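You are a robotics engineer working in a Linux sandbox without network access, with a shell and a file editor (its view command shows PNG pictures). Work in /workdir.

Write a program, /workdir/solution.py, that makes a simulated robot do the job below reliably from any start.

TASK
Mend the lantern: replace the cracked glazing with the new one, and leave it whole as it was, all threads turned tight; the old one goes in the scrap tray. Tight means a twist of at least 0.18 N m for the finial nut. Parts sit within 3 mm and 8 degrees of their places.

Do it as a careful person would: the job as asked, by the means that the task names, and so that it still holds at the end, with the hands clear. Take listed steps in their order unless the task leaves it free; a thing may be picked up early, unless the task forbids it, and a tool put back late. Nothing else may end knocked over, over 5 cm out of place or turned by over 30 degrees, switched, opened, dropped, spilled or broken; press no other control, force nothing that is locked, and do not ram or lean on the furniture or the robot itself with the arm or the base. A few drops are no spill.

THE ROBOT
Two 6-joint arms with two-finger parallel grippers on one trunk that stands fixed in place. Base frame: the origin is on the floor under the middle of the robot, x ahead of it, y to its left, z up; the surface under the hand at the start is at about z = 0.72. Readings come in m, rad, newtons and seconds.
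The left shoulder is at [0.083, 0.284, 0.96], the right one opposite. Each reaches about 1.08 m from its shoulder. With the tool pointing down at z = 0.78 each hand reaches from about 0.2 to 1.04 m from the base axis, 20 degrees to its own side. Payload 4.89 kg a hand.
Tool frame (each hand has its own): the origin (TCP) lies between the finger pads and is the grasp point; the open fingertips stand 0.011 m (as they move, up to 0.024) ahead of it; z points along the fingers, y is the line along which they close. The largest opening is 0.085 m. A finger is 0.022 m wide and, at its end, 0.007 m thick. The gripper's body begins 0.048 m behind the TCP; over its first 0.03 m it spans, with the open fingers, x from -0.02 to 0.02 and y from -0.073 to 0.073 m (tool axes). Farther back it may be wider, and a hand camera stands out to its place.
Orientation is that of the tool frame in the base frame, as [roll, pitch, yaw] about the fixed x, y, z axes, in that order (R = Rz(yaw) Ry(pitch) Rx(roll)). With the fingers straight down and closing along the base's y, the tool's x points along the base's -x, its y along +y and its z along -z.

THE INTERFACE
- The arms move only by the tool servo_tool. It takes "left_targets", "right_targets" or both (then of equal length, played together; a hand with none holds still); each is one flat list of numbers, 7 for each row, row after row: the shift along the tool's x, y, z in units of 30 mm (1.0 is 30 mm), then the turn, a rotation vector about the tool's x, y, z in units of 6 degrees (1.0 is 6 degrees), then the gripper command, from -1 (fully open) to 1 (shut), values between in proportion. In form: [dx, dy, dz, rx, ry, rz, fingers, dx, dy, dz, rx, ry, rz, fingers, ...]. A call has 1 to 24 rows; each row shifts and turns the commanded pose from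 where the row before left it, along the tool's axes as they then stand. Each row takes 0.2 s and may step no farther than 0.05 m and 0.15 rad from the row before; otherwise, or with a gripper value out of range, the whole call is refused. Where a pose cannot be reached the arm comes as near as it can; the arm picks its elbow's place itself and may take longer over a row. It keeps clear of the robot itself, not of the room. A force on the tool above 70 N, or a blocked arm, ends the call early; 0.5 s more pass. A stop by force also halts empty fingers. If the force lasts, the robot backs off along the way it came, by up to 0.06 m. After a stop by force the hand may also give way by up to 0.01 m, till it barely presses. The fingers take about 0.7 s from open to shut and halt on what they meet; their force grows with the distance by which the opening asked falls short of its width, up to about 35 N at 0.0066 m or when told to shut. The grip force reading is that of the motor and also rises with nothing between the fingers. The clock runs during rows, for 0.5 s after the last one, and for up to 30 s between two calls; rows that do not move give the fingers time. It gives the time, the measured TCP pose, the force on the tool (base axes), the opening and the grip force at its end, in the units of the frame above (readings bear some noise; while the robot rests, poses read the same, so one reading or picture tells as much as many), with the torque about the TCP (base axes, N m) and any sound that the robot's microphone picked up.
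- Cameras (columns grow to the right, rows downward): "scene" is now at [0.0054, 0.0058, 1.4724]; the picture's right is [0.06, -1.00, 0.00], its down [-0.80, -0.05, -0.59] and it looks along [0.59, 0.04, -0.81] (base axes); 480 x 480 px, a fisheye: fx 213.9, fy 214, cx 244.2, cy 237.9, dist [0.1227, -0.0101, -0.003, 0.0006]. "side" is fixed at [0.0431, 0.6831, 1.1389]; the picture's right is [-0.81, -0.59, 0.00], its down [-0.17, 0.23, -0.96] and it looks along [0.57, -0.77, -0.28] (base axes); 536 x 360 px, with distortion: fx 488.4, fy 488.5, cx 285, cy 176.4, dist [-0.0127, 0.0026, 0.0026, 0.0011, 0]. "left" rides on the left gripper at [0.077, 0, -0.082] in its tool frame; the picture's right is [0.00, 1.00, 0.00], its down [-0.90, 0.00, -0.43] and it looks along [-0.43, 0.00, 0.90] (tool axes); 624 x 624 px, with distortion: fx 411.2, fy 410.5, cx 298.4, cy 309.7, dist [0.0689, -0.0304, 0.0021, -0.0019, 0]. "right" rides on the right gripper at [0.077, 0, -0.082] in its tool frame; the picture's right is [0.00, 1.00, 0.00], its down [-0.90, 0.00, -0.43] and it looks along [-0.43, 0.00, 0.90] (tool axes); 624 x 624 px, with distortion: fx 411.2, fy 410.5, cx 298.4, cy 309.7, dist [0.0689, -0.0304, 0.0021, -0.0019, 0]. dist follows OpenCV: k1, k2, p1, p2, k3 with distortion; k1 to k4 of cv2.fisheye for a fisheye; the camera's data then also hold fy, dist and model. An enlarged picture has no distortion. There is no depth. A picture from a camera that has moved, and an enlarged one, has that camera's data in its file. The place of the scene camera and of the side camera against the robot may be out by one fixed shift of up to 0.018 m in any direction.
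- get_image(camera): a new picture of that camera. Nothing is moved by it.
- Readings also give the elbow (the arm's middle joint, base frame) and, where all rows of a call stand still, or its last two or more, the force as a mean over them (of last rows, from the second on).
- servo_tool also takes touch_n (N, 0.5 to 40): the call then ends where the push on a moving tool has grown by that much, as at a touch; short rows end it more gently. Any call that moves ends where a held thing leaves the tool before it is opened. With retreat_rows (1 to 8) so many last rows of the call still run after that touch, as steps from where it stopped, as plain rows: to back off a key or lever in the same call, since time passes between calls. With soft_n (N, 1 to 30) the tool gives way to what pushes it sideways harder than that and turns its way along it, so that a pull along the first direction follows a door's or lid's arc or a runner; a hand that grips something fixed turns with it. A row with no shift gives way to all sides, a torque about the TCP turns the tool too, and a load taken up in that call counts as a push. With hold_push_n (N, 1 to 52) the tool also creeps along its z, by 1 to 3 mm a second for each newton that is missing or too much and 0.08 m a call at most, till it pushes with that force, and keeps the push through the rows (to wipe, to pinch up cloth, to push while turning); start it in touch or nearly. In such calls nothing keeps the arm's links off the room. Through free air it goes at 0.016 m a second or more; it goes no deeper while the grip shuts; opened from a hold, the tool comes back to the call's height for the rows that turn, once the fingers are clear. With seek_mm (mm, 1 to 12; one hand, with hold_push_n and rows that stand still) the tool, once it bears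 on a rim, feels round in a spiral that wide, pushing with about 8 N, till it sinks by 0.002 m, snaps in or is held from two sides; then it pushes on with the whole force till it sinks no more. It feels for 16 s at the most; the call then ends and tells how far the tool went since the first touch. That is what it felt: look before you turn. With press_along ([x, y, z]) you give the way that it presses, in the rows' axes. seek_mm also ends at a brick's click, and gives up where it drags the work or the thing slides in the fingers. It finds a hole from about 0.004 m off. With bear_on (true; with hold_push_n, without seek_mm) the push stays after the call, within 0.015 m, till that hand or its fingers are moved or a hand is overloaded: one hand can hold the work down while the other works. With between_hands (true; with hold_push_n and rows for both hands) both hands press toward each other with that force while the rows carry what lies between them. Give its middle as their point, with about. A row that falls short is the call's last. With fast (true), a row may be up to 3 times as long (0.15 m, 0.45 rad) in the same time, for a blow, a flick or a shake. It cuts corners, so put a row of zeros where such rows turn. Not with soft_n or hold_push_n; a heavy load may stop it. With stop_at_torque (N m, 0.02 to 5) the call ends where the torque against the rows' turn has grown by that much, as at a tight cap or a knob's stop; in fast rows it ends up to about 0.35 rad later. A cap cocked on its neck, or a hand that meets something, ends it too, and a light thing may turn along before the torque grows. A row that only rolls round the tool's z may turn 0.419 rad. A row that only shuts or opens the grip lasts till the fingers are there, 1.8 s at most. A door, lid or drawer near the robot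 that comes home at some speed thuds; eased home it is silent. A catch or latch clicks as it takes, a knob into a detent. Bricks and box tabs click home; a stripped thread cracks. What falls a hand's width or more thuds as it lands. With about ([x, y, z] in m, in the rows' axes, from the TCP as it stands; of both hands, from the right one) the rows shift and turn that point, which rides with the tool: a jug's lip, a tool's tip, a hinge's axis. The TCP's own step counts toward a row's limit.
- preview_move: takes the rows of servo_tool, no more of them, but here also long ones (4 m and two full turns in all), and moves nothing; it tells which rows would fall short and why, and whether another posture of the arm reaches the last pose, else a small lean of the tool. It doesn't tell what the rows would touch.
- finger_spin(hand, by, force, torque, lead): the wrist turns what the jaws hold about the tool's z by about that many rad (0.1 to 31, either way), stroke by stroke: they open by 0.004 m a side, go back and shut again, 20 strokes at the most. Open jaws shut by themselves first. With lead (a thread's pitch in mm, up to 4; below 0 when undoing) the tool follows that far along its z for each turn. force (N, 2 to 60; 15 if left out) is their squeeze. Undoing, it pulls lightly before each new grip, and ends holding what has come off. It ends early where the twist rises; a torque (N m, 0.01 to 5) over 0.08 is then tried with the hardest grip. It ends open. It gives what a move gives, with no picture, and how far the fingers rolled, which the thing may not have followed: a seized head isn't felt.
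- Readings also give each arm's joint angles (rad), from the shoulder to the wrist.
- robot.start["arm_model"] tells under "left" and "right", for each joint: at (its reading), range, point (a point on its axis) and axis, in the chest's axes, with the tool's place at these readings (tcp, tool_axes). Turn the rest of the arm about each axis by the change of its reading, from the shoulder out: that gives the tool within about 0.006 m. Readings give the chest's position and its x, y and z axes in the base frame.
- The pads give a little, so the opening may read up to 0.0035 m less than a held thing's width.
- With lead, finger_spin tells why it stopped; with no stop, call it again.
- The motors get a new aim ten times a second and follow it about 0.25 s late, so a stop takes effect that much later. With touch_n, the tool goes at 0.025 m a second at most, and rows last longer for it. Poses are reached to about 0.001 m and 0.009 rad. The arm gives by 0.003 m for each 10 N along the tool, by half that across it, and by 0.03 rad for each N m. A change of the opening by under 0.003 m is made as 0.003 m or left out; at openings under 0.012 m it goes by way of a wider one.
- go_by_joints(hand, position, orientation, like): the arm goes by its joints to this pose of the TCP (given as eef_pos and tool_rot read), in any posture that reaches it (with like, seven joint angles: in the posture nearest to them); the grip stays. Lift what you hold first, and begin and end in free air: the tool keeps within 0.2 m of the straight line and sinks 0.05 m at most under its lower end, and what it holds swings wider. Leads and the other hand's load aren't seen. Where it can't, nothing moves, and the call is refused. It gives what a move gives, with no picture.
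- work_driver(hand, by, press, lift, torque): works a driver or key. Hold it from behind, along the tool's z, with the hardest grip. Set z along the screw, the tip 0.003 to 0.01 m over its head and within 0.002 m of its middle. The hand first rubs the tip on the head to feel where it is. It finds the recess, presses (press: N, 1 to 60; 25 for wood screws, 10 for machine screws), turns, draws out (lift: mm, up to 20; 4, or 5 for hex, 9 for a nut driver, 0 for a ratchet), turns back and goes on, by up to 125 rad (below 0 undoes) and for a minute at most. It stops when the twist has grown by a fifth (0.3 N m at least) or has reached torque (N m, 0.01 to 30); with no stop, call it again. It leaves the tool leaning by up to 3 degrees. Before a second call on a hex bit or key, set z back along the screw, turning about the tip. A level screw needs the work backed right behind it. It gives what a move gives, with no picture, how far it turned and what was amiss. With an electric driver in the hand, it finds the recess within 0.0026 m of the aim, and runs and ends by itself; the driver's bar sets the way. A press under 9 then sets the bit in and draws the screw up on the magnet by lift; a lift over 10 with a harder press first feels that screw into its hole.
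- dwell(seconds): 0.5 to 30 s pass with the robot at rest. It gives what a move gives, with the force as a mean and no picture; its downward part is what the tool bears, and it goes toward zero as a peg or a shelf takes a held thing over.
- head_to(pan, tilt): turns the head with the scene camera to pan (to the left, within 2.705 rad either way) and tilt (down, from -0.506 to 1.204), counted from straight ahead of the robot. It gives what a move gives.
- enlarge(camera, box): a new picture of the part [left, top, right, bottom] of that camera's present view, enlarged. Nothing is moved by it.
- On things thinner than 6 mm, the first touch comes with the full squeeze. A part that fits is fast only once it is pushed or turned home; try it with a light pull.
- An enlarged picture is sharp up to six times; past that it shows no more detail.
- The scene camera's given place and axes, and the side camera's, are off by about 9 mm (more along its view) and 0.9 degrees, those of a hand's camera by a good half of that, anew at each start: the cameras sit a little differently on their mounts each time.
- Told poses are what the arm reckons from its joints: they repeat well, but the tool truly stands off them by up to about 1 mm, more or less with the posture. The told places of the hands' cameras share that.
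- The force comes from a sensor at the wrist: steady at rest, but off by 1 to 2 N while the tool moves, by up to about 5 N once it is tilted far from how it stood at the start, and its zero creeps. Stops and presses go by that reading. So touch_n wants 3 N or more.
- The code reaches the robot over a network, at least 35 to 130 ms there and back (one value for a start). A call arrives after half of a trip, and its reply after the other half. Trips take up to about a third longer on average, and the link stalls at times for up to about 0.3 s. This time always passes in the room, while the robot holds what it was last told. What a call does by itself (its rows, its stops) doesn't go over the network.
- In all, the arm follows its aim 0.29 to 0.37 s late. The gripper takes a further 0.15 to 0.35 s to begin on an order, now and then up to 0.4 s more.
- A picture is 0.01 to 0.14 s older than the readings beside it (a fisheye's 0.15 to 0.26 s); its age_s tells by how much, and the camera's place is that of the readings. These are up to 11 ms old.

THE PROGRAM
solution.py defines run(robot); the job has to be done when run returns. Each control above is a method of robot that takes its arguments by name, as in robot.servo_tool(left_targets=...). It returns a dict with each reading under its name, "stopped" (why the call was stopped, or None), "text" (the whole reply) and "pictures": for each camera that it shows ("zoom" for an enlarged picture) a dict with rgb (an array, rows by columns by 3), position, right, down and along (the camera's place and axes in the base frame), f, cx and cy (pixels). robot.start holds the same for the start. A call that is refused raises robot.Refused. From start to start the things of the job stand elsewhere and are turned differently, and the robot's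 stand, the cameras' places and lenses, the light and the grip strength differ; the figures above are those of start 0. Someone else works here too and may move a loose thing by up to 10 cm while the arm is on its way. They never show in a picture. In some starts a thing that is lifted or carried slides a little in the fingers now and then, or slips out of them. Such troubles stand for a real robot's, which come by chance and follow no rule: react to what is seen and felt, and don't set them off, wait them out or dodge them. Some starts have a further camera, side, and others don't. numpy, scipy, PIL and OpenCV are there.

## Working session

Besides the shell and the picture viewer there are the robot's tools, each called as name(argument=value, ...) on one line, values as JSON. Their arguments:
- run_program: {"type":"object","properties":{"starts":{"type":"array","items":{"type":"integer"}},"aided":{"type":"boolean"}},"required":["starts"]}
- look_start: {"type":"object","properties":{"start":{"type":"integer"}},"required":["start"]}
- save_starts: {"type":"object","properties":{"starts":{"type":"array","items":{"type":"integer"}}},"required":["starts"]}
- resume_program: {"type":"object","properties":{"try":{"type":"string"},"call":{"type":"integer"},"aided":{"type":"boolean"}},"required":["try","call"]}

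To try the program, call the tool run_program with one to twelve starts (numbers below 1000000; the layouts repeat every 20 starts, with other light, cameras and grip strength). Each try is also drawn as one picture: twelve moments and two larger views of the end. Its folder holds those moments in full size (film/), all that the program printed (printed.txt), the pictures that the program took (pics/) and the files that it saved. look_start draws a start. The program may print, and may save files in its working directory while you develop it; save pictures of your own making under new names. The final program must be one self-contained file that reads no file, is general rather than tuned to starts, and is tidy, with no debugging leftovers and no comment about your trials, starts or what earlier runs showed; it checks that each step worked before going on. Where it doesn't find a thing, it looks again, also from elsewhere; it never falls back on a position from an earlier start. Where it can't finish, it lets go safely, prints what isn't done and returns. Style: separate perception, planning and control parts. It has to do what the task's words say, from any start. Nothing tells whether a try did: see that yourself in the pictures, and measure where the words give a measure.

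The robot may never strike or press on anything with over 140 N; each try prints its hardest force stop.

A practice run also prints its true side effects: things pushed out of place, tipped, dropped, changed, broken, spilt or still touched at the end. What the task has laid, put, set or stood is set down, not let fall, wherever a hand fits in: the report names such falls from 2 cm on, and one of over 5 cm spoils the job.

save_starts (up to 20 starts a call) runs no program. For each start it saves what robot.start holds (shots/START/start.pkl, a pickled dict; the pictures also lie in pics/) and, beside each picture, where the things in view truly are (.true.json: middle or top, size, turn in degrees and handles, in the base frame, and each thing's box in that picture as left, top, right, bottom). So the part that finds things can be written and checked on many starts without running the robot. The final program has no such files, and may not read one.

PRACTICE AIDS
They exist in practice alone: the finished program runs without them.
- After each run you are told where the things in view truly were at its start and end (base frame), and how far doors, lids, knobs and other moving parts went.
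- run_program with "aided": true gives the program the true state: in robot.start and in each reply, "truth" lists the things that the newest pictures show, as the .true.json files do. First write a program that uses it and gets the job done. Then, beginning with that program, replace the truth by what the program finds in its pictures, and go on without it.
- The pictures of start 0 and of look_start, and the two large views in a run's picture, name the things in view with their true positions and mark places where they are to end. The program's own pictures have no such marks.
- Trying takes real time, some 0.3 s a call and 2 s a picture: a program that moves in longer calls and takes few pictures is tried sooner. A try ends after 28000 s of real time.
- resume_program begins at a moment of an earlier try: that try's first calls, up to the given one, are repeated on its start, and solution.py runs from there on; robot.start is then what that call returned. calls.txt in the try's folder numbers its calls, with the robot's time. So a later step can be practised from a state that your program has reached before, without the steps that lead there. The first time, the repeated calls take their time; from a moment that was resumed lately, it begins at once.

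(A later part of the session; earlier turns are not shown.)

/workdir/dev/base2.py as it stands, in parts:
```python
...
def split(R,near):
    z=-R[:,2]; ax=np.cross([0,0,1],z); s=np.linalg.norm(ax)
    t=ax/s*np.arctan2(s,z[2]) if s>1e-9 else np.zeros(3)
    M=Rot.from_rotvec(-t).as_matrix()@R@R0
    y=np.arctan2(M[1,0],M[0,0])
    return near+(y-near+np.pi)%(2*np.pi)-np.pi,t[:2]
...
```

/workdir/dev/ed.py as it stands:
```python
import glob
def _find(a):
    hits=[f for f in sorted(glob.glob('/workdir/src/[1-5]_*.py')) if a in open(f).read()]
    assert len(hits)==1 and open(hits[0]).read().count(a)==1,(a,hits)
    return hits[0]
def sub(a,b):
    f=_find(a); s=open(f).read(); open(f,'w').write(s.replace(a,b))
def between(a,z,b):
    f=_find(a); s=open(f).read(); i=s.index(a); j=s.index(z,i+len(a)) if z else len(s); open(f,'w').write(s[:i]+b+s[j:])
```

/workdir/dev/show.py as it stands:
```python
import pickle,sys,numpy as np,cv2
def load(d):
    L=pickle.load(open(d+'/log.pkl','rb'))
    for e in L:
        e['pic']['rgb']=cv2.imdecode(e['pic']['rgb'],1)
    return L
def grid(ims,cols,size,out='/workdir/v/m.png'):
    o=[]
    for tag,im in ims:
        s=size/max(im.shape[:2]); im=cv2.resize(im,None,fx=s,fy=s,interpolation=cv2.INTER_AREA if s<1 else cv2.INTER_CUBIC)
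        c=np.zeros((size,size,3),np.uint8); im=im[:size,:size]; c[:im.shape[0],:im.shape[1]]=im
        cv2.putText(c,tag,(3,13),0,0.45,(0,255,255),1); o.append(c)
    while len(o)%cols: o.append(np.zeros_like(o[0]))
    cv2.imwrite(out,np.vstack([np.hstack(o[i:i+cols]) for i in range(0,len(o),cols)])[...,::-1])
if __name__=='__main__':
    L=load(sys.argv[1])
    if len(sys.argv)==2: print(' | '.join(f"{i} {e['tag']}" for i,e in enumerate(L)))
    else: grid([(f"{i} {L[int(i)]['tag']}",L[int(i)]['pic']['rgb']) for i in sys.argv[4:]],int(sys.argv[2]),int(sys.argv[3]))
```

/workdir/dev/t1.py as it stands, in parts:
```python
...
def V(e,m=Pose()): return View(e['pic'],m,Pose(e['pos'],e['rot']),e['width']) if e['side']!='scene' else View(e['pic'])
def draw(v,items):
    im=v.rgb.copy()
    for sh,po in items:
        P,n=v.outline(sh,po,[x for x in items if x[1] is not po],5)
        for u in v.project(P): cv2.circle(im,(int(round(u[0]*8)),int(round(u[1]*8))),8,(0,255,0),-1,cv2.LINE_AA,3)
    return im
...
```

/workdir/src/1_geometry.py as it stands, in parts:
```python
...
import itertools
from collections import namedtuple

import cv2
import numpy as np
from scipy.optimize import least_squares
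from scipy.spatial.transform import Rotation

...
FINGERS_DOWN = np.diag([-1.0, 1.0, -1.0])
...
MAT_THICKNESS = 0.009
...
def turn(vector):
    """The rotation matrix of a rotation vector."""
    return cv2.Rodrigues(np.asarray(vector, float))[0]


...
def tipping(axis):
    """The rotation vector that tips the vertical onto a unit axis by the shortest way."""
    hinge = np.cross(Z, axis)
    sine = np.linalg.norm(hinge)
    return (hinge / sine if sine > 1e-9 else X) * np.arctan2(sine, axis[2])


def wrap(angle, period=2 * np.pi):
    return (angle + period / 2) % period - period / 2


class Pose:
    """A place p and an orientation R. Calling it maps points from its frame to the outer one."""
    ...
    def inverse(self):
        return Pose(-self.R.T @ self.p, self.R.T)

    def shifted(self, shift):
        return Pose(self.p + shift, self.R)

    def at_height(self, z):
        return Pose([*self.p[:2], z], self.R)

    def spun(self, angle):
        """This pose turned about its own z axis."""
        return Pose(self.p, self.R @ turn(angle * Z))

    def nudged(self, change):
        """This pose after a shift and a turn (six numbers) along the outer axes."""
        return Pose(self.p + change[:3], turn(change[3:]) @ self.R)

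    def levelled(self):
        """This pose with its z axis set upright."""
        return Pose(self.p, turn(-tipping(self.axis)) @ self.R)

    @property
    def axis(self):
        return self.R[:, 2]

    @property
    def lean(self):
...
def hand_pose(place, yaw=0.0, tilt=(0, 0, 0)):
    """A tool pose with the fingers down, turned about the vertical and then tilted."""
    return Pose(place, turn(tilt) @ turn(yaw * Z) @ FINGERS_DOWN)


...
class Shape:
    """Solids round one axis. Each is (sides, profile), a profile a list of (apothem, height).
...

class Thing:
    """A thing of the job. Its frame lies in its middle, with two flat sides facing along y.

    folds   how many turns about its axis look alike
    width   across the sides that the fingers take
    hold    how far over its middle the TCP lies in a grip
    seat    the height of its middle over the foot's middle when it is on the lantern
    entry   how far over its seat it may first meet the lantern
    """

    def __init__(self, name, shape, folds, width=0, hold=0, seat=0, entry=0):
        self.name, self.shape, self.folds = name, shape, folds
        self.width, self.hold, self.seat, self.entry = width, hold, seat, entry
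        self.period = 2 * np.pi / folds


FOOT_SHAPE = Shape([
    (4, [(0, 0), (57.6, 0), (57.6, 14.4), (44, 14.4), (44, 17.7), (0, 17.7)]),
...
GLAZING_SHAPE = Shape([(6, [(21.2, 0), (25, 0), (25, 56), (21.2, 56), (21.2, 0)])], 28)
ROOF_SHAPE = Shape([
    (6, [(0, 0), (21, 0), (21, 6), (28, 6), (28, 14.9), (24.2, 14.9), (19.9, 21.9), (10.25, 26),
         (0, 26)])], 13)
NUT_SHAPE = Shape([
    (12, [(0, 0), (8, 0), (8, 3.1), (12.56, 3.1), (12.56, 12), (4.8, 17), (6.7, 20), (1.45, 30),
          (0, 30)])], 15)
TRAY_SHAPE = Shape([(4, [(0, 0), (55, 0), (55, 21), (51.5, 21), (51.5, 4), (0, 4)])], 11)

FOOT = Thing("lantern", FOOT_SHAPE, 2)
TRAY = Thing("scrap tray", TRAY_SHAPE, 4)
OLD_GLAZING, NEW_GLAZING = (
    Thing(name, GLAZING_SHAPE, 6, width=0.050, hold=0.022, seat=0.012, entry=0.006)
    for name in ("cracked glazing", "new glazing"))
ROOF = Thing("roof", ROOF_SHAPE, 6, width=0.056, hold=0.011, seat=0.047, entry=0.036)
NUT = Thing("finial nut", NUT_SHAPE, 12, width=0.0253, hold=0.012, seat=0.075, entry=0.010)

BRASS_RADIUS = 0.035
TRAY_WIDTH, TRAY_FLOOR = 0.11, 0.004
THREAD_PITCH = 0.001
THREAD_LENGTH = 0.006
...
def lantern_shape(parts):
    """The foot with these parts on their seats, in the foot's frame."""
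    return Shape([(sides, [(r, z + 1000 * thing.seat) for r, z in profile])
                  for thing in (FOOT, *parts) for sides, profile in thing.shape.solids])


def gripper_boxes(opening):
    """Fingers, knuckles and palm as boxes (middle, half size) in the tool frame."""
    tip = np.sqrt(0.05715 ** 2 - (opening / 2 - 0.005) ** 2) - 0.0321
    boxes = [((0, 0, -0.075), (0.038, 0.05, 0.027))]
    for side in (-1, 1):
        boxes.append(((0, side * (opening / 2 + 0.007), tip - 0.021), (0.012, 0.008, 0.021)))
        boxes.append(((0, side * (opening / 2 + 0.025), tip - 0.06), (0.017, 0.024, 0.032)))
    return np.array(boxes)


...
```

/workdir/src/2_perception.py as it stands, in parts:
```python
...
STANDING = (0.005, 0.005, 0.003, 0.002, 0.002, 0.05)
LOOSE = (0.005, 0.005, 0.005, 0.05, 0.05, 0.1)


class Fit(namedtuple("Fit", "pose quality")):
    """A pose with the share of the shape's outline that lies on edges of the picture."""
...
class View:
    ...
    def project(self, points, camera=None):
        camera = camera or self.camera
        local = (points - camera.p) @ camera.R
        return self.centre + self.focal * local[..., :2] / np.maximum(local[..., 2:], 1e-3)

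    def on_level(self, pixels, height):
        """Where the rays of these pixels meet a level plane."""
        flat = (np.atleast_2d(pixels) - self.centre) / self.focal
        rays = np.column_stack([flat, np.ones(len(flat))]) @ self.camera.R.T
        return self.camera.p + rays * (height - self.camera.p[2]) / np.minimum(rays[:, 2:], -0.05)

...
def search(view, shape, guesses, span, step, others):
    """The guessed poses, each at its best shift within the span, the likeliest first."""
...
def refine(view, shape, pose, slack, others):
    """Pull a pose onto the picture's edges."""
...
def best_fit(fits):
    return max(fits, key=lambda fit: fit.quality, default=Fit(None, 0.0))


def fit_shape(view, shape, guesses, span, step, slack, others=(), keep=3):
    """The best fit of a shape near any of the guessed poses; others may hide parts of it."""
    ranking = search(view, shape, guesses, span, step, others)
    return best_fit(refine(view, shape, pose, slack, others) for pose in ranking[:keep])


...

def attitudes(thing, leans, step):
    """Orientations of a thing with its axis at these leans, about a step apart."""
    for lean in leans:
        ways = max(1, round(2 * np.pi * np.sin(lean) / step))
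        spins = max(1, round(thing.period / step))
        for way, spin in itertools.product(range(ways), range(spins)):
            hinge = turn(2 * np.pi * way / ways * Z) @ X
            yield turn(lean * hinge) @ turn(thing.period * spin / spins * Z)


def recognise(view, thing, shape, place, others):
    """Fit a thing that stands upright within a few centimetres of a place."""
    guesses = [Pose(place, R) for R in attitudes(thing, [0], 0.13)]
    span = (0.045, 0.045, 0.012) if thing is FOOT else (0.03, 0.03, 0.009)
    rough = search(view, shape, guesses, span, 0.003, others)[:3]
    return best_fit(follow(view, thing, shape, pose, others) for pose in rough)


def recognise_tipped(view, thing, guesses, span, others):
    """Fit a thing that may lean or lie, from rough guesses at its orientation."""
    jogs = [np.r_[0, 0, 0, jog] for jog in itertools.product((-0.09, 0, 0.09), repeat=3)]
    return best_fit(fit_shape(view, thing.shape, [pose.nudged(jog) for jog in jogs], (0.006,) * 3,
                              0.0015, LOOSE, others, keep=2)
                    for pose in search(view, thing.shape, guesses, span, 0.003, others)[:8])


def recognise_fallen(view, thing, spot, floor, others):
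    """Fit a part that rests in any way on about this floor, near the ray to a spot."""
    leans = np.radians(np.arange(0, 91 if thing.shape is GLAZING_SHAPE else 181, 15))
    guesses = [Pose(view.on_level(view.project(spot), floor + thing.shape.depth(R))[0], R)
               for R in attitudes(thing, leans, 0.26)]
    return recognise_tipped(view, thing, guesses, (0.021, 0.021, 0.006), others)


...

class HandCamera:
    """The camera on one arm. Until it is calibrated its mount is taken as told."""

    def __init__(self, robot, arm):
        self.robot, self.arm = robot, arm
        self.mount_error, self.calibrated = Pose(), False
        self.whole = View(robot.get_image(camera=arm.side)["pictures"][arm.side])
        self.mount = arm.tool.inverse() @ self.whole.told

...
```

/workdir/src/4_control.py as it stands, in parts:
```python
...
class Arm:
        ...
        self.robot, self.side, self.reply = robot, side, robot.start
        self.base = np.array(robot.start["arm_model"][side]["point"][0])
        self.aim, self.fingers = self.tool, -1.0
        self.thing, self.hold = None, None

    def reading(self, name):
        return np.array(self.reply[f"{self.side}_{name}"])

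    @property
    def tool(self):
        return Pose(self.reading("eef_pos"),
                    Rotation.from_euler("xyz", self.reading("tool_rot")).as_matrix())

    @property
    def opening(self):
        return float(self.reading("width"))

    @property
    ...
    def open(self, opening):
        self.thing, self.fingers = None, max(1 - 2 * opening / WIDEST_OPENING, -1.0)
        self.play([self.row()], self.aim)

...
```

View /workdir/v/m.png

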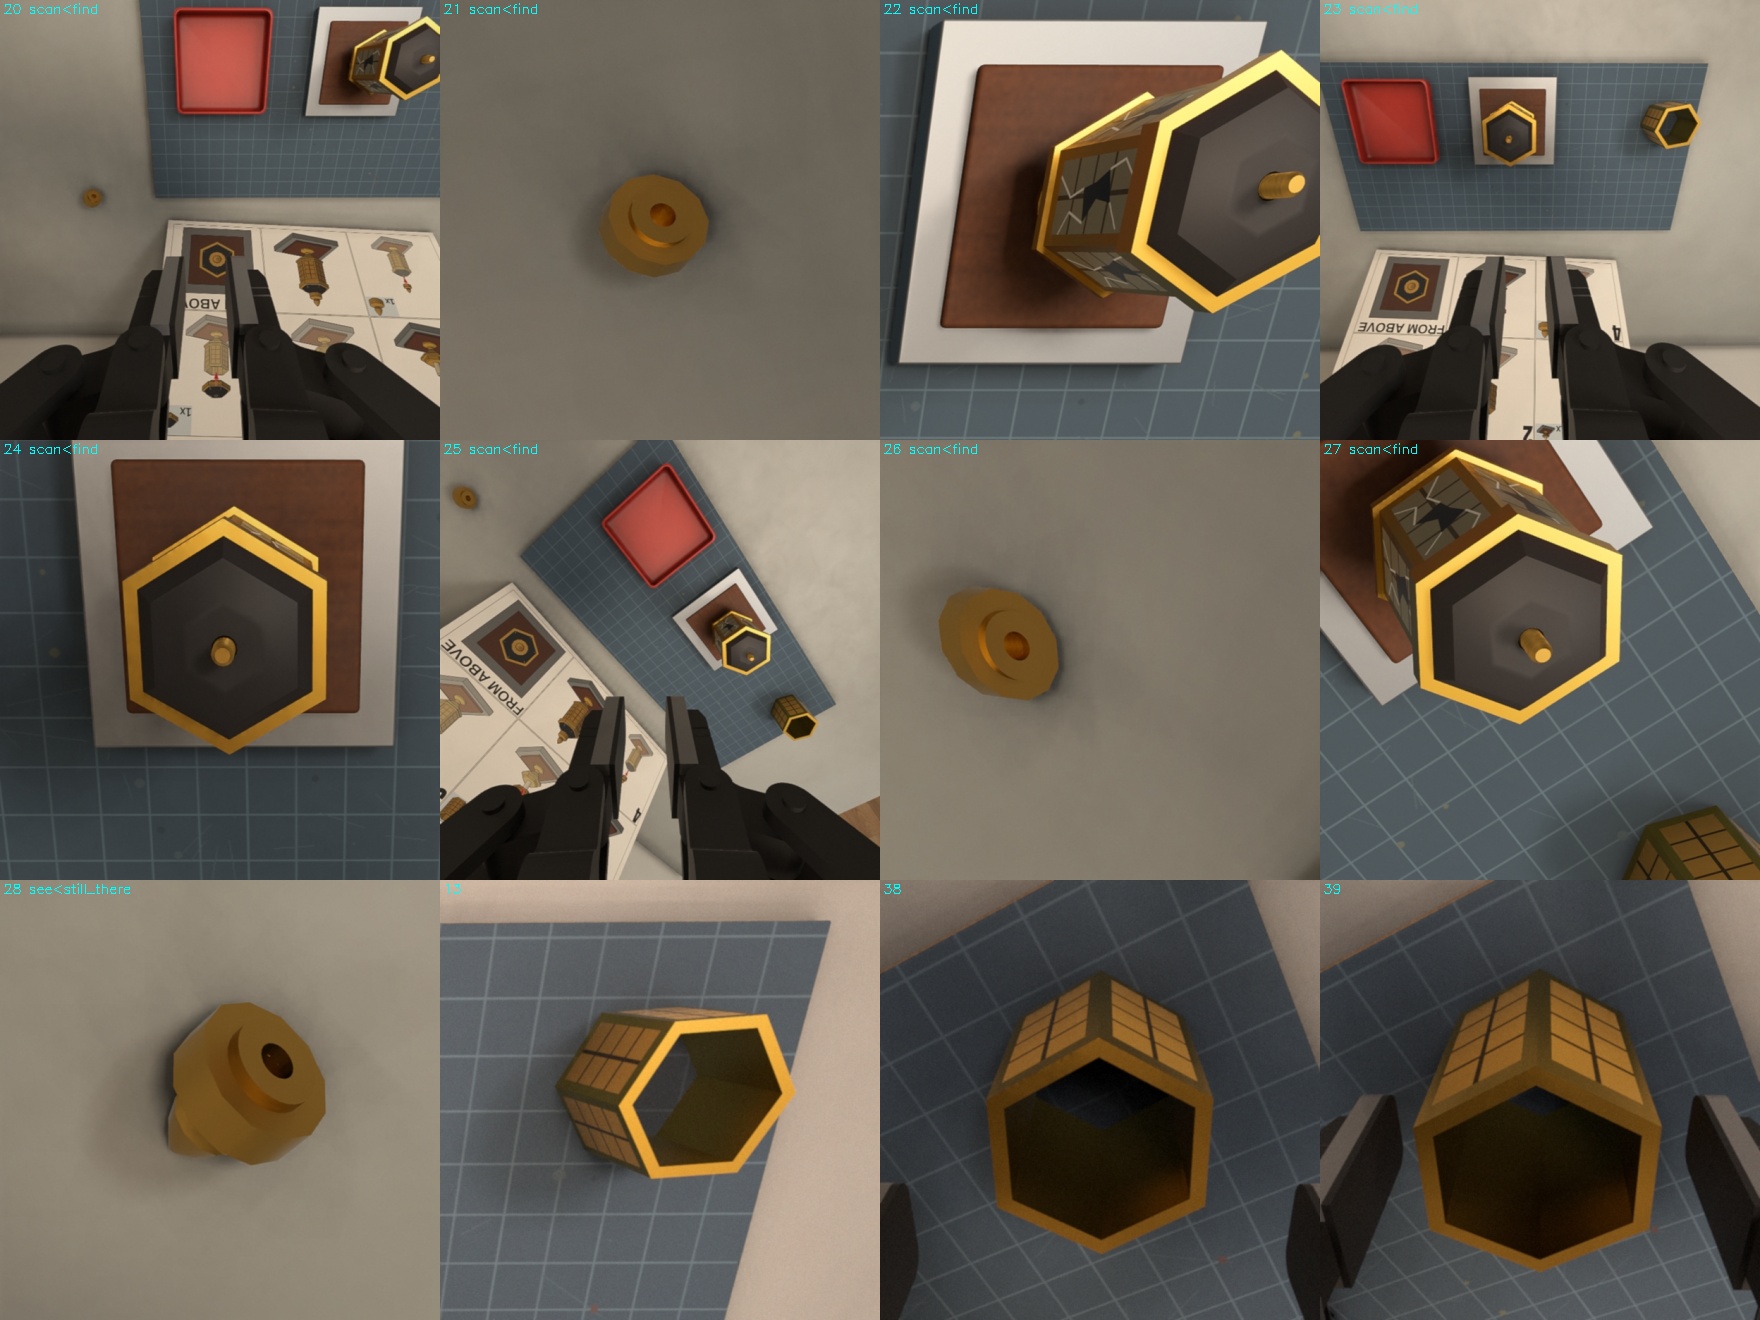

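```bash
cd /workdir && cat > dev/t5.py <<'EOF'
exec(open('dev/t1.py').read().split("if __name__")[0])
L=load('runs/015_start5')
def VV(e): return V(e,Pose(*e['me']))
spot=np.array([.868,-.305,.744])
f=recognise_fallen(VV(L[26]),NUT,spot,0.729,[]); print(f.quality,f.pose.p*1000,np.degrees(f.pose.lean))
ims=[]
for i in (21,26,28):
    v=VV(L[i]); g=refine(v,NUT.shape,f.pose,LOOSE,[]); print(i,g.quality,g.pose.p*1000,np.degrees(g.pose.lean))
    im=draw(v,[(NUT.shape,g.pose)]); c=v.project(g.pose.p).astype(int); r=130; ims.append((str(i),im[max(c[1]-r,0):c[1]+r,max(c[0]-r,0):c[0]+r]))
    h=recognise_fallen(v,NUT,spot,0.729,[]); print('  found',h.quality,h.pose.p*1000,np.degrees(h.pose.lean))
    im=draw(v,[(NUT.shape,h.pose)]); ims.append((str(i)+' found',im[max(c[1]-r,0):c[1]+r,max(c[0]-r,0):c[0]+r]))
grid(ims,3,500)
EOF
python3 dev/t5.py
```

```text
0.59835184 [ 857.6 -296.7  738.7] 58.874749481130216
21 0.56754565 [ 858.1 -297.3  737.8] 58.188830633795554
  found 0.44887754 [ 855.8 -294.3  751.6] 31.520430219010994
26 0.59783876 [ 857.9 -297.   737.9] 58.51751069944064
  found 0.59835184 [ 857.6 -296.7  738.7] 58.874749481130216
28 0.49388152 [ 858.4 -297.8  738.2] 58.67705589262399
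  found 0.65777206 [ 867.4 -306.6  730.9] 121.39134266159452
```

View /workdir/v/m.png

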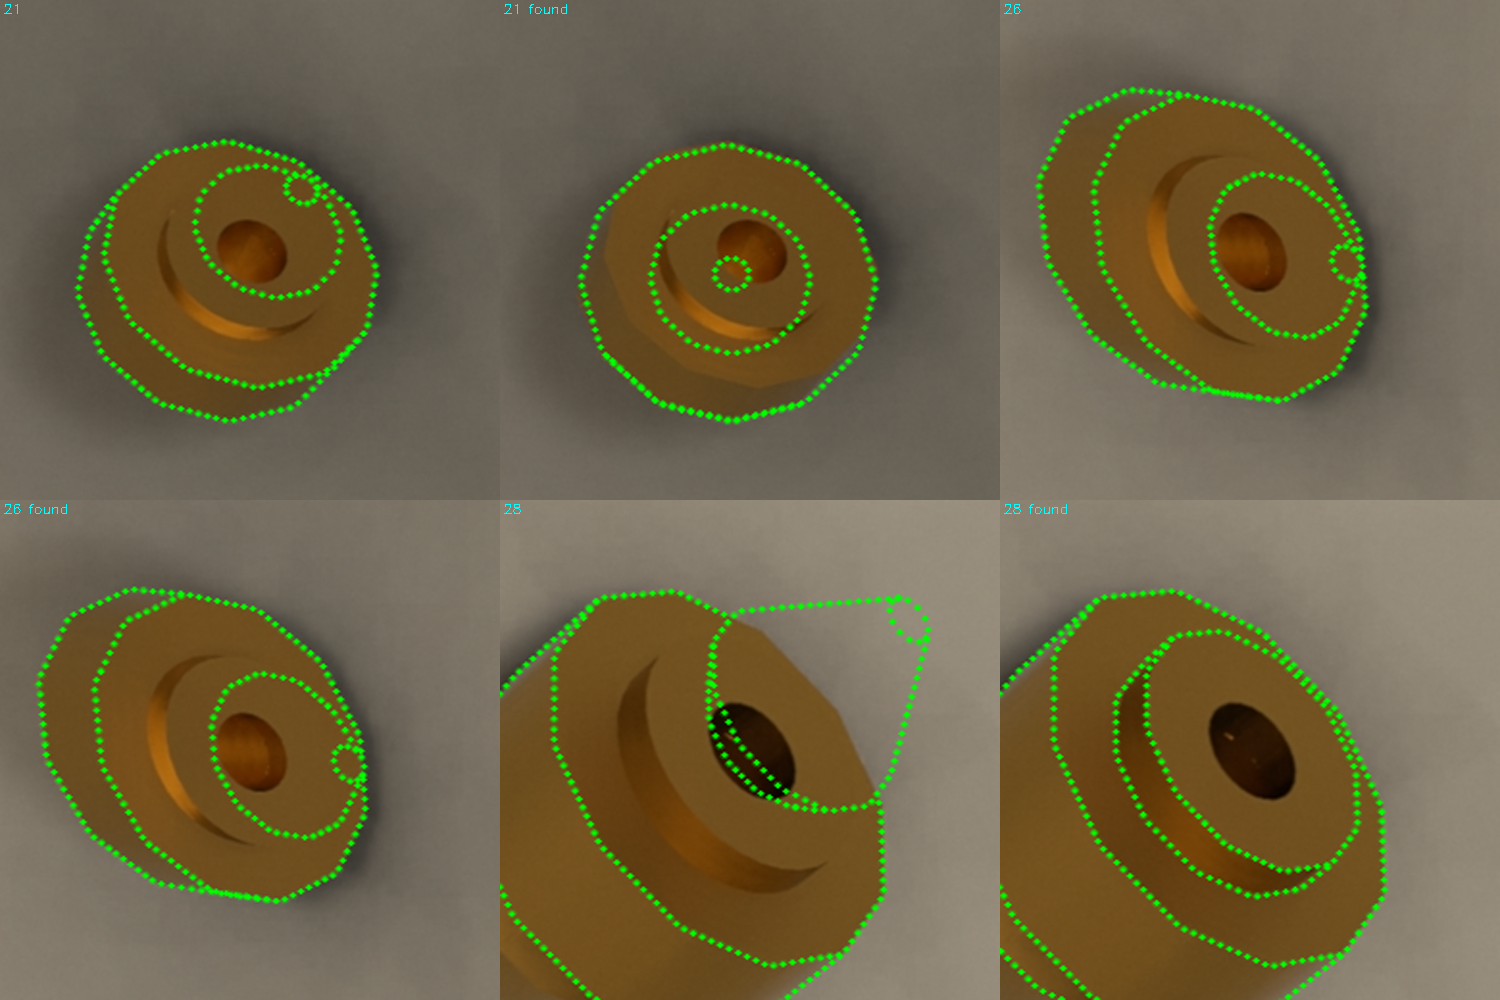

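```bash
cd /workdir && cp -r src /tmp/src_015 && cat > dev/t6.py <<'EOF'
exec(open('dev/t1.py').read().split("if __name__")[0])
L=load('runs/015_start5')
def VV(e): return V(e,Pose(*e['me']))
spot=np.array([.868,-.305,.744])
f=recognise_fallen(VV(L[28]),NUT,spot,0.729,[])
for rb in (2.9,3.0,3.1,3.2,3.3,3.4):
  for rc in (7.8,8,8.2):
    sh=Shape([(12, [(0, 14), (rb,14),(rb,0),(rc, 0), (rc, 3.1), (12.56, 3.1), (12.56, 12), (4.8, 17), (6.7, 20), (1.45, 30),(0, 30)])], 15)
    print(rb,rc,[round(float(refine(VV(L[i]),sh,f.pose,LOOSE,[]).quality),2) for i in (21,26,28)])
EOF
python3 dev/t6.py
```

```text
2.9 7.8 [0.69, 0.69, 0.63]
2.9 8 [0.67, 0.7, 0.61]
2.9 8.2 [0.63, 0.62, 0.54]
3.0 7.8 [0.7, 0.71, 0.66]
3.0 8 [0.71, 0.72, 0.63]
3.0 8.2 [0.64, 0.65, 0.56]
3.1 7.8 [0.75, 0.77, 0.69]
3.1 8 [0.75, 0.76, 0.65]
3.1 8.2 [0.66, 0.64, 0.57]
3.2 7.8 [0.75, 0.77, 0.7]
3.2 8 [0.75, 0.77, 0.68]
3.2 8.2 [0.61, 0.64, 0.59]
3.3 7.8 [0.75, 0.77, 0.71]
3.3 8 [0.75, 0.77, 0.68]
3.3 8.2 [0.61, 0.65, 0.6]
3.4 7.8 [0.75, 0.76, 0.68]
3.4 8 [0.74, 0.74, 0.63]
3.4 8.2 [0.65, 0.65, 0.57]
```

```bash
cd /workdir && cat > /tmp/e2.py <<'EOF'
import sys; sys.path.insert(0,'/workdir/dev')
from ed import *
# ---------------- models
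between('NUT_SHAPE = Shape([','TRAY_SHAPE =','''NUT_SHAPE = Shape([
    (12, [(0, 14), (3.25, 14), (3.25, 0), (7.9, 0), (7.9, 3.1), (12.56, 3.1), (12.56, 12), (4.8, 17),
          (6.7, 20), (1.45, 30), (0, 30)])], 15)
''')
between('    def levelled(self):','    @property\n    def axis','''    def levelled(self):
        """This pose with its z axis set plumb, up or down."""
        return Pose(self.p, turn(-tipping(np.copysign(1, self.R[2, 2]) * self.axis)) @ self.R)

    def backed(self, distance):
        """This pose drawn back along its own z axis."""
        return self.shifted(-distance * self.axis)

''')
between('class Thing:','FOOT_SHAPE =','''@dataclass(frozen=True, eq=False)
class Thing:
    """A thing of the job. Its frame lies in its middle, with two flat sides facing along y."""

    name: str
    shape: Shape
    folds: int                  # how many turns about its axis look alike
    reversible: bool = False    # whether it is the same upside down
    width: float = 0.0          # across the sides that the fingers take
    waist: float = 0.0          # the height of those sides' middle over its own
    hold: float = 0.0           # how far over its middle the TCP lies in a grip from above
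    layer: int = 0              # how many parts lie under it on the lantern
    seat: float = 0.0           # the height of its middle over the foot's on the lantern
    entry: float = 0.0          # how far over its seat it may first meet the lantern

    @property
    def period(self):
        return 2 * np.pi / self.folds


''')
between('OLD_GLAZING, NEW_GLAZING = (','BRASS_RADIUS','''OLD_GLAZING, NEW_GLAZING = (
    Thing(name, GLAZING_SHAPE, 6, reversible=True, width=0.050, hold=0.022, seat=0.012, entry=0.006)
    for name in ("cracked glazing", "new glazing"))
ROOF = Thing("roof", ROOF_SHAPE, 6, width=0.056, waist=-0.0025, hold=0.011,
             layer=1, seat=0.047, entry=0.036)
NUT = Thing("finial nut", NUT_SHAPE, 12, width=0.0253, waist=-0.0075, hold=0.012,
            layer=2, seat=0.075, entry=0.010)

''')
sub('from collections import namedtuple\n','from collections import namedtuple\nfrom dataclasses import dataclass\n')
sub('from scipy.spatial.transform','from scipy.spatial.distance import cdist\nfrom scipy.spatial.transform')
between('def gripper_boxes(opening):',None,'''def finger_tip(opening):
    """How far the fingertips stand ahead of the TCP."""
    return np.sqrt(0.05715 ** 2 - (opening / 2 - 0.005) ** 2) - 0.0321


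def gripper_boxes(opening):
    """Fingers, knuckles and palm as boxes (middle, half size) in the tool frame."""
    tip = finger_tip(opening)
    boxes = [((0, 0, -0.075), (0.038, 0.05, 0.027))]
    for side in (-1, 1):
        boxes.append(((0, side * (opening / 2 + 0.006), tip - 0.021), (0.0115, 0.007, 0.021)))
        boxes.append(((0, side * (opening / 2 + 0.025), tip - 0.06), (0.017, 0.024, 0.032)))
    return np.array(boxes)


def hand_boxes(opening):
    """The gripper's boxes with the camera and the wrist's last link."""
    behind = [((0.077, 0, -0.115), (0.028, 0.035, 0.05)), ((0, 0, -0.2), (0.05, 0.05, 0.1))]
    return np.concatenate([gripper_boxes(opening), behind])


def hand_corners(opening):
    boxes, signs = hand_boxes(opening), list(itertools.product((-1, 1), repeat=3))
    return (boxes[:, :1] + boxes[:, 1:] * signs).reshape(-1, 3)


def wrist_points(tool, base):
    """The middles of the wrist's joints and a point of the forearm, for an arm at this base."""
    centre, side = tool(-0.242 * Z), np.sign(base[1])
    span = (centre - base) * [1, 1, 0]
    distance = np.linalg.norm(span)
    outward = turn(side * np.arcsin(min(0.134 / distance, 1)) * Z) @ span / distance
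    aside = np.cross(Z, outward)
    link = np.cross(tool.axis, aside)
    joint = centre - 0.1 * link / np.linalg.norm(link)
    forearm = joint + 0.127 * side * aside
    return np.array([centre, joint, forearm, forearm + 0.07 * (Z - outward)])
''')
# ---------------- perception
between('def recognise_tipped(','class HandCamera','''def fallen_guesses(view, thing, spot, floor):
    """Poses of a part that rests on this floor on the ray to a spot, in groups of one lean."""
    for lean in np.radians(np.arange(0, 91 if thing.reversible else 181, 15)):
        yield [Pose(view.on_level(view.project(spot), floor + thing.shape.depth(R))[0], R)
               for R in attitudes(thing, lean, 0.26)]


def perched_guesses(thing, seat):
    """Poses of a part that is on its seat or above it, in groups of one lean and height."""
    for lean, height in itertools.product(np.radians([0, 15, 30]), (0.006, 0.024, 0.042)):
        yield [Pose(seat + height * Z, R) for R in attitudes(thing, lean, 0.26)]


def recognise_tipped(views, thing, guesses_for, others):
    """Fit a part that may lean or lie. What one view suggests is judged by all of them."""
    jogs = [np.r_[0, 0, 0, jog] for jog in itertools.product((-0.09, 0, 0.09), repeat=3)]
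    suggestions = []
    for view in views:
        rough = [pose for group in guesses_for(view)
                 for pose in search(view, thing.shape, group, (0.018, 0.018, 0.009), 0.003, others)[:2]]
        fits = [fit_shape(view, thing.shape, [pose.nudged(jog) for jog in jogs], (0.006,) * 3,
                          0.0015, LOOSE, others, keep=1) for pose in rough]
        suggestions += sorted(fits, key=lambda fit: -fit.quality)[:3]
    return best_fit(agreement(views, thing.shape, fit.pose, others)
                    for fit in suggestions if fit.pose)


def agreement(views, shape, pose, others):
    """Fit a pose to one view after the other, twice over, and rate it by the second round."""
    fits = [Fit(pose, 0.0)]
    for view in 2 * views:
        fit = fit_shape(view, shape, [fits[-1].pose], (0.003,) * 3, 0.001, SNUG, others)
        fits.append(fit if fit.pose else Fit(fits[-1].pose, 0.0))
    return Fit(fits[-1].pose, np.mean([fit.quality for fit in fits[-len(views):]]))


''')
between('def attitudes(','def recognise(','''def attitudes(thing, lean, step):
    """Orientations of a thing with its axis at this lean, about a step apart."""
    ways = max(1, round(2 * np.pi * np.sin(lean) / step))
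    spins = max(1, round(thing.period / step))
    for way, spin in itertools.product(range(ways), range(spins)):
        hinge = turn(2 * np.pi * way / ways * Z) @ X
        yield turn(lean * hinge) @ turn(thing.period * spin / spins * Z)


''')
sub('attitudes(thing, [0], 0.13)','attitudes(thing, 0, 0.13)')
sub('LOOSE = (0.005, 0.005, 0.005, 0.05, 0.05, 0.1)\n','LOOSE = (0.005, 0.005, 0.005, 0.05, 0.05, 0.1)\nSNUG = (0.001, 0.001, 0.001, 0.02, 0.02, 0.05)\n')
EOF
python3 /tmp/e2.py
cat > src/3_planning.py <<'EOF'


# ==================================================================================================
# Planning: what stands where, and which grips and places are clear
# ==================================================================================================

Grip = namedtuple("Grip", "hold width")     # the thing's pose in the tool frame; the opening on it

FINGER_PLAY = 0.016         # how much wider than a thing the fingers stand round it
APPROACH = 0.045            # how far the hand comes in and goes out along its axis
STEEPEST_PICK, STEEPEST_PLACE = np.radians(45), np.radians(68)
WRIST_RADIUS, HALF_SPAN = 0.06, 0.65


class Bench:
    """The mat, the things whose poses are known, and the parts that sit on the foot."""

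    def __init__(self, mat, mat_half):
        self.mat, self.mat_half = mat, mat_half
        self.poses, self.lost, self.blocked = {}, {}, []
        self.stack = (OLD_GLAZING, ROOF, NUT)

    @property
    def floor(self):
        return self.mat.p[2]

    def floor_at(self, points):
        on_mat = (abs(self.mat.inverse()(points)[..., :2]) < self.mat_half).all(-1)
        return self.floor - MAT_THICKNESS * ~on_mat

    def travel_height(self, thing, hold):
        """The TCP height at which the hand, empty or holding a thing so, passes over the lantern."""
        if thing is None:
            return self.floor + 0.225
        top = self.floor + np.ptp(self.shape_of(FOOT).vertices[:, 2])
        return top + 0.016 + np.linalg.norm(hold.p) + thing.shape.radius

    def shape_of(self, thing):
        return lantern_shape(self.stack) if thing is FOOT else thing.shape

    def seat_of(self, thing):
        return self.poses[FOOT] @ Pose(thing.seat * Z)

    def scrap_place(self):
        return self.poses[TRAY].shifted((TRAY_FLOOR + GLAZING_SHAPE.depth() - TRAY_SHAPE.depth()) * Z)

    def pose_of(self, thing):
        return self.seat_of(thing) if thing in self.stack else self.poses[thing]

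    def forget(self, thing):
        self.poses.pop(thing, None)
        self.stack = tuple(part for part in self.stack if part is not thing)

    def placed(self, but=None):
        """The (shape, pose) pairs of the known things, save one."""
        stack = tuple(part for part in self.stack if part is not but)
        return [(lantern_shape(stack) if thing is FOOT else thing.shape, pose)
                for thing, pose in self.poses.items() if thing is not but]

    def on_thread(self, pose):
        """Whether a nut at this pose stands on the lantern's post."""
        off = self.seat_of(NUT).inverse() @ pose
        return np.linalg.norm(off.p[:2]) < 0.006 and abs(off.p[2]) < 0.015 and off.lean < 0.3

    def in_tray(self, point):
        local = self.poses[TRAY].inverse()(point)
        return abs(local[:2]).max() < 0.04 and local[2] < 0.03

    def is_seated(self, thing):
        """Whether a part was last seen on its seat. The nut may be turned in any way."""
        seat = self.seat_of(thing)
        off = seat.inverse() @ nearest_alike(thing, self.poses[thing], seat)
        twisted = thing is not NUT and abs(off.yaw) > 0.06
        return np.linalg.norm(off.p) < 0.002 and off.lean < 0.06 and not twisted

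    def behind_mat(self, point):
        return self.mat.inverse()(point)[0] > self.mat_half[0] + 0.06

    def may_hold(self, point):
        """Whether parts are to be sought here. The leaflet behind the mat only pictures them."""
        ahead, aside, _ = self.mat.inverse()(point)
        on_leaflet = self.behind_mat(point) and abs(aside) < 0.3
        return not on_leaflet and abs(ahead) < 0.45 and abs(point[1]) < HALF_SPAN

    def leaflet(self):
        """Points on the leaflet, which leans back behind the mat."""
        return self.mat([(self.mat_half[0] + 0.03 + 0.36 * z, y, z)
                         for z in np.arange(0, 0.27, 0.015) for y in np.arange(-0.27, 0.28, 0.01)])

    def viewpoints(self, near):
        """Hand poses for a wide look, beginning over a point and going round the mat."""
        yield hand_pose([near[0] - 0.04, near[1], self.floor + 0.34])
        for ahead, aside, yaw in ((-0.06, 0, 0), (-0.03, -0.2, -0.9), (-0.03, 0.2, 0.9),
                                  (-0.25, 0, 0), (-0.03, 0.1, -1.6), (-0.03, -0.1, 1.6)):
            yield hand_pose(self.mat([ahead, aside, 0.37]), yaw)

    def side_views(self, spot):
        """Hand poses that see a spot from three sides."""
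        for yaw in (0, -1.6, 1.6):
            yield hand_pose(spot - 0.06 * turn(yaw * Z) @ X, yaw).at_height(self.floor + 0.25)


def alike(thing, pose):
    """All the poses in which a thing looks as it does in this one."""
    ends = [pose, pose @ Pose(R=FINGERS_DOWN)] if thing.reversible else [pose]
    return [end.spun(k * thing.period) for end in ends for k in range(thing.folds)]


def nearest_alike(thing, pose, model):
    """The one of them that is turned most like the model."""
    return max(alike(thing, pose), key=lambda other: np.trace(other.R.T @ model.R))


def settled(thing, pose):
    """A pose without a fit's noise: plumb if it is nearly so, and a lying nut on one of its flats."""
    if np.sin(pose.lean) < 0.05:
        return pose.levelled()
    if thing is NUT and np.sin(pose.lean) > 0.5:
        return pose.spun(wrap(np.arctan2(pose.R[2, 1], pose.R[2, 0]), NUT.period))
    return pose


def heading(tool):
    """The hand's turn about the vertical; at zero its camera is on the robot's side."""
    return Pose(R=tool.R @ FINGERS_DOWN).yaw


def slant(tool):
    """How far the fingers point away from straight down."""
    return np.pi - tool.lean


def usual_grips(thing):
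    """The grips along a thing's axis and across its flats."""
    return [Grip(hold, thing.width) for hold in alike(thing, Pose(thing.hold * Z, FINGERS_DOWN))]


def odd_grips(thing, pose):
    """Grips on the waist of a thing at this pose from all round, each with a figure of merit."""
    for spin, pitch in itertools.product(np.radians(np.arange(0, 360, 30)),
                                         np.radians(np.arange(-180, 180, 7.5))):
        orientation = turn(pitch * Y) @ FINGERS_DOWN @ turn(spin * Z)
        if slant(Pose(R=pose.R @ orientation.T)) > STEEPEST_PICK:
            continue
        width = thing.width / np.cos(wrap(spin, thing.period))
        for across, depth in itertools.product((-0.004, 0, 0.004), (0.005, 0.007, 0.009, 0.012)):
            waist = Pose([across, 0, finger_tip(width) - depth], orientation)
            merit = 0.6 * depth - 0.3 * abs(across) - 0.1 * (width - thing.width)
            yield Grip(waist.backed(thing.waist), width), merit


@functools.lru_cache(None)
def rests(thing):
    """The (lean, pose) pairs in which a thing may be left on a floor at the origin, best first.

    From a lean of up to 30 degrees it rights itself; else it goes on a flat or stays on its head.
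    """
    return [(lean, pose.at_height(thing.shape.depth(pose.R)))
            for lean in np.radians([0, 10, 20, 30, 90, 180])
            for pose in alike(thing, Pose(R=turn(lean * X)))]


def best_rest(thing, grip):
    """The most upright rest that leaves the hand clear of the floor in this grip, or None."""
    tool = grip.hold.inverse()
    corners = tool(hand_corners(grip.width))
    for lean, group in itertools.groupby(rests(thing), key=lambda rest: rest[0]):
        pose = min((pose for _, pose in group), key=lambda pose: pose.R[2] @ tool.axis)
        if slant(pose @ tool) < STEEPEST_PLACE and pose(corners)[:, 2].min() > 0.0005:
            return lean, pose
    return None


def ranked(options):
    """Of (merit, option) pairs the options, the best first."""
    return [option for _, option in sorted(options, key=lambda pair: -pair[0])]


class Planner:
    """Ranks the grips and places for one thing and one arm by the room that they leave."""

    def __init__(self, bench, thing, arm_base):
        self.bench, self.thing, self.arm_base = bench, thing, arm_base
        self.things = np.concatenate([pose(shape.points) for shape, pose in bench.placed(but=thing)]
                                     + [np.reshape(bench.blocked, (-1, 3))])
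        self.obstacles = np.concatenate([self.things, bench.leaflet()])

    def room(self, tool, width):
        """How far hand and wrist stay from all else, at a pose and drawn back from it."""
        boxes, rooms = hand_boxes(width + FINGER_PLAY), []
        for pose in (tool, tool.backed(APPROACH)):
            points, wrist = pose.inverse()(self.obstacles), wrist_points(pose, self.arm_base)
            points = points[abs(points[:, :2]).max(1) < 0.13]
            rooms += [(abs(points[:, None] - boxes[:, 0]) - boxes[:, 1]).max(2).min(initial=1),
                      cdist(wrist, self.obstacles).min() - WRIST_RADIUS,
                      wrist[:, 2].min() - self.bench.floor - WRIST_RADIUS,
                      HALF_SPAN - abs(wrist[:, 1]).max() - WRIST_RADIUS]
        return min(rooms)

    def merit(self, pose, grip):
        """How well the hand stands with the thing at a pose; None where it has no room."""
        tool = pose @ grip.hold.inverse()
        if slant(tool) > STEEPEST_PLACE + 0.1:
            return None
        room = self.room(tool, grip.width)
        if room < -0.001:
            return None
        return min(room, 0.012) + 0.1 * min(room, 0.04) - 0.003 * (abs(heading(tool)) + slant(tool))

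    def clears_floor(self, pose, grip):
        """Whether the hand stays above what the thing lies on, and above the mat beside it."""
        corners = (pose @ grip.hold.inverse())(hand_corners(grip.width))
        vertices = pose(self.thing.shape.vertices)
        lowest = vertices[vertices[:, 2].argmin()]
        step = np.maximum(self.bench.floor_at(corners) - self.bench.floor_at(lowest), 0)
        return (corners[:, 2] - step).min() > lowest[2] + 0.0007

    def plain_grips(self, pose):
        """The usual grips that can be had on the thing at this pose."""
        grips = [grip for grip in usual_grips(self.thing)
                 if slant(pose @ grip.hold.inverse()) < 0.5 and self.clears_floor(pose, grip)]
        merits = [self.merit(pose, grip) for grip in grips]
        return ranked(pair for pair in zip(merits, grips) if pair[0] is not None)

    def righting_grips(self, pose):
        """Other grips, first those from which the thing can be stood most upright."""
        options = []
        for grip, firmness in odd_grips(self.thing, pose):
            rest = best_rest(self.thing, grip) if self.clears_floor(pose, grip) else None
            merit = self.merit(pose, grip) if rest else None
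            if merit is not None:
                lean, resting = rest
                effort = 0.008 * lean + 0.004 * lean ** 2 + 0.004 * slant(resting @ grip.hold.inverse())
                options.append((firmness + 0.5 * merit - effort, grip))
        return ranked(options)

    def turns(self, pose, grip):
        """The poses alike to this one that the hand can bring the thing to."""
        options = [(self.merit(option, grip), option) for option in alike(self.thing, pose)]
        return ranked(pair for pair in options if pair[0] is not None)

    def free_spots(self):
        """Clear spots on the mat and on the table before it, each with a figure of merit."""
        bench = self.bench
        ahead, aside = bench.mat_half
        local = np.stack(np.meshgrid(np.arange(ahead - 0.06, -ahead - 0.08, -0.02),
                                     np.arange(-aside, aside, 0.02), [0]), -1).reshape(-1, 3)
        spots = bench.mat(local)
        spots[:, 2] = bench.floor_at(spots)
        to_things = cdist(spots[:, :2], self.things[:, :2]).min(1)
        to_rim = abs((abs(local[:, :2]) - bench.mat_half).max(1))
        to_arm = np.linalg.norm((spots - self.arm_base)[:, :2], axis=1)
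        gap = np.minimum(np.minimum(to_things, to_rim + 0.01), 0.06)
        merits = gap - 0.03 * to_arm - 2 * (bench.floor - spots[:, 2])
        return list(zip(merits[gap > 0.048], spots[gap > 0.048]))

    def places(self, grip):
        """Poses at which the thing can be left from this grip."""
        rest = best_rest(self.thing, grip)
        if rest is None:
            return []
        options = []
        for (spot_merit, spot), yaw in itertools.product(self.free_spots(), range(0, 360, 30)):
            pose = Pose(spot, turn(np.radians(yaw) * Z) @ self.bench.mat.R) @ rest[1]
            merit = self.merit(pose, grip)
            if merit is not None:
                options.append((spot_merit + merit, pose))
        return ranked(options)


def calibration_poses(lantern):
    """Hand poses that see the lantern from several sides."""
    for yaw in (0, -1.6, 1.6):
        yield hand_pose(lantern + 0.155 * Z, yaw)
    for tilt in (0.35 * X, -0.35 * X, -0.3 * Y):
        yield hand_pose(lantern + 0.175 * turn(tilt) @ Z, 0, tilt)
EOF
cat > dev/t7.py <<'EOF'
import time
exec(''.join(open(f'src/{n}.py').read() for n in ('1_geometry','2_perception','3_planning')))
np.set_printoptions(suppress=True,precision=1,linewidth=200)
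def mk(L):
    b=Bench(Pose([L[0]+.05,L[1],.729]),np.array([.125,.26]))
    b.poses={FOOT:Pose([*L,.799]),TRAY:Pose([L[0],L[1]-.165,.74]),NEW_GLAZING:Pose([L[0]+.02,L[1]+.15,.757])}
    return b
base=np.array([.06,-.42,0])
def desc(th,pose,g):
    tool=pose@g.hold.inverse(); w=g.hold(th.waist*Z)
    return f"slant {np.degrees(slant(tool)):.0f} head {np.degrees(heading(tool)):.0f} w {g.width*1000:.0f} across {w[0]*1000:.0f} depth {(finger_tip(g.width)-w[2])*1000:.0f} rest {np.degrees(best_rest(th,g)[0]):.0f}"
if __name__=='__main__':
  for L in ([.49,-.1],[.69,.05]):
    for th,lean,stack in ((NUT,0,2),(NUT,122,2),(NUT,90,2),(ROOF,0,1),(ROOF,180,1),(ROOF,90,1),(OLD_GLAZING,90,0)):
        b=mk(L); b.stack=b.stack[:stack]
        R=turn(.4*Z)@turn(np.radians(lean)*X); pose=Pose([L[0]+.12,L[1]-.12,.729+th.shape.depth(R)],R)
        for it in range(4):
            P=Planner(b,th,base); t=time.time(); gs=P.plain_grips(pose); plain=bool(gs); gs=gs or P.righting_grips(pose); t1=time.time()-t
            if not gs: print('none');break
            g=gs[0]; t=time.time(); pl=P.places(g); t2=time.time()-t; tool=pl[0]@g.hold.inverse()
            print(th.name,f"lean {np.degrees(pose.lean):.0f}",len(gs),desc(th,pose,g),'->',len(pl),(pl[0].p-[*L,.729])*1000,f"slant {np.degrees(slant(tool)):.0f}",tool.axis,f"{t1:.1f} {t2:.1f}")
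            pose=pl[0]
            if np.sin(pose.lean)<0.6 and (pose.lean<1 or th.reversible): break
EOF
python3 dev/t7.py
```

```text
finial nut lean 0 12 slant 0 head -7 w 25 across 0 depth 5 rest 0 -> 938 [ 115. -200.   15.] slant 0 [ 0.  0. -1.] 0.0 1.7
finial nut lean 122 132 slant 25 head 113 w 25 across -4 depth 5 rest 30 -> 253 [ 95.  200.   16.9] slant 68 [ 0.  -0.9 -0.4] 0.4 2.1
finial nut lean 90 143 slant 8 head 113 w 25 across -4 depth 5 rest 20 -> 300 [ 95.  200.   16.8] slant 62 [ 0.  -0.9 -0.5] 0.4 1.8
roof lean 0 6 slant 0 head 23 w 56 across 0 depth 7 rest 0 -> 920 [ 115. -200.   13.] slant 0 [ 0.  0. -1.] 0.0 1.3
roof lean 180 1143 slant 22 head -7 w 65 across 4 depth 12 rest 90 -> 216 [ 95. 200.  28.] slant 68 [-0.  -0.9 -0.4] 2.9 1.8
roof lean 90 280 slant 8 head 90 w 65 across 0 depth 12 rest 30 -> 207 [ 95.  200.   21.8] slant 68 [-0.  -0.9 -0.4] 0.7 1.9
roof lean 90 294 slant 38 head -67 w 65 across 0 depth 12 rest 20 -> 570 [ 115.  -160.    19.4] slant 32 [ 0.5  0.  -0.8] 0.8 1.4
cracked glazing lean 90 299 slant 22 head -67 w 58 across 0 depth 12 rest 0 -> 251 [ 95. 200.  28.] slant 68 [-0.  -0.9 -0.4] 0.7 1.7
finial nut lean 0 12 slant 0 head -7 w 25 across 0 depth 5 rest 0 -> 938 [ 115. -200.   15.] slant 0 [ 0.  0. -1.] 0.0 1.5
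finial nut lean 122 132 slant 25 head 113 w 25 across -4 depth 5 rest 30 -> 225 [ 95.  200.   16.9] slant 68 [ 0.  -0.9 -0.4] 0.3 1.8
finial nut lean 90 143 slant 8 head 113 w 25 across -4 depth 5 rest 20 -> 268 [ 95.  200.   16.8] slant 62 [ 0.  -0.9 -0.5] 0.3 1.7
roof lean 0 6 slant 0 head 23 w 56 across 0 depth 7 rest 0 -> 920 [ 115. -200.   13.] slant 0 [ 0.  0. -1.] 0.0 1.3
roof lean 180 1143 slant 22 head -7 w 65 across 4 depth 12 rest 90 -> 189 [ 95. 200.  28.] slant 68 [-0.  -0.9 -0.4] 2.9 1.9
roof lean 90 280 slant 8 head 90 w 65 across 0 depth 12 rest 30 -> 178 [ 95.  200.   21.8] slant 68 [-0.  -0.9 -0.4] 0.7 1.9
roof lean 90 294 slant 38 head -67 w 65 across 0 depth 12 rest 20 -> 570 [ 115.  -160.    19.4] slant 32 [ 0.5  0.  -0.8] 0.8 1.3
cracked glazing lean 90 299 slant 22 head -67 w 58 across 0 depth 12 rest 0 -> 222 [ 95. 200.  28.] slant 68 [-0.  -0.9 -0.4] 0.8 1.9
```

```bash
cd /workdir && cat > /tmp/d.py <<'EOF'
__name__='x'
exec(open('dev/t7.py').read())
L=[.69,.05]; b=mk(L); b.stack=()
th=OLD_GLAZING; R=turn(.4*Z)@turn(np.radians(90)*X); pose=Pose([L[0]+.12,L[1]-.12,.729+th.shape.depth(R)],R)
P=Planner(b,th,base); g=P.righting_grips(pose)[0]
pl=P.places(g); seen=set()
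for p in pl:
    tool=p@g.hold.inverse(); k=tuple(np.round(tool.axis,1))
    if k in seen: continue
    seen.add(k); print((p.p-[*L,.729])*1000,tool.axis,round(P.room(tool,g.width)*1000,1),round(P.merit(p,g)*1000,1),(wrist_points(tool,base)*1000).astype(int).tolist())
EOF
python3 /tmp/d.py
```

```text
[ 95. 200.  28.] [-0.  -0.9 -0.4] 11.0 3.9 [[785, 480, 852], [748, 445, 938], [837, 354, 938], [787, 305, 1008]]
[-145. -240.   19.] [ 0.   0.9 -0.4] 36.1 7.4 [[544, -420, 843], [465, -397, 899], [429, -519, 899], [362, -500, 969]]
[-145. -260.   19.] [-0.5  0.8 -0.4] 12.1 6.5 [[660, -409, 843], [608, -398, 928], [582, -523, 928], [514, -508, 998]]
[-145. -260.   19.] [ 0.5 -0.8 -0.4] 19.3 4.1 [[429, -10, 843], [347, -65, 859], [418, -170, 859], [360, -209, 929]]
[-145. -260.   19.] [ 0.5  0.8 -0.4] 14.9 3.7 [[429, -409, 843], [343, -378, 803], [300, -498, 803], [234, -474, 873]]
[-25. 220.  28.] [-0.5 -0.8 -0.4] 10.5 4.9 [[780, 469, 852], [752, 442, 944], [840, 351, 944], [790, 302, 1014]]
[-145.  240.   19.] [-0.8 -0.5 -0.4] 54.6 10.9 [[744, 405, 843], [716, 378, 935], [803, 285, 935], [752, 238, 1005]]
[-25. 220.  28.] [ 0.8 -0.5 -0.4] 30.2 3.6 [[465, 385, 852], [408, 305, 831], [512, 232, 831], [472, 175, 901]]
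[-145. -240.   19.] [-0.8  0.5 -0.4] 2.2 -2.7 [[744, -305, 843], [702, -304, 934], [698, -431, 934], [628, -429, 1004]]
[-145.  240.   19.] [-0.9  0.  -0.4] 8.7 6.0 [[775, 289, 843], [739, 262, 932], [815, 160, 932], [759, 118, 1002]]
```

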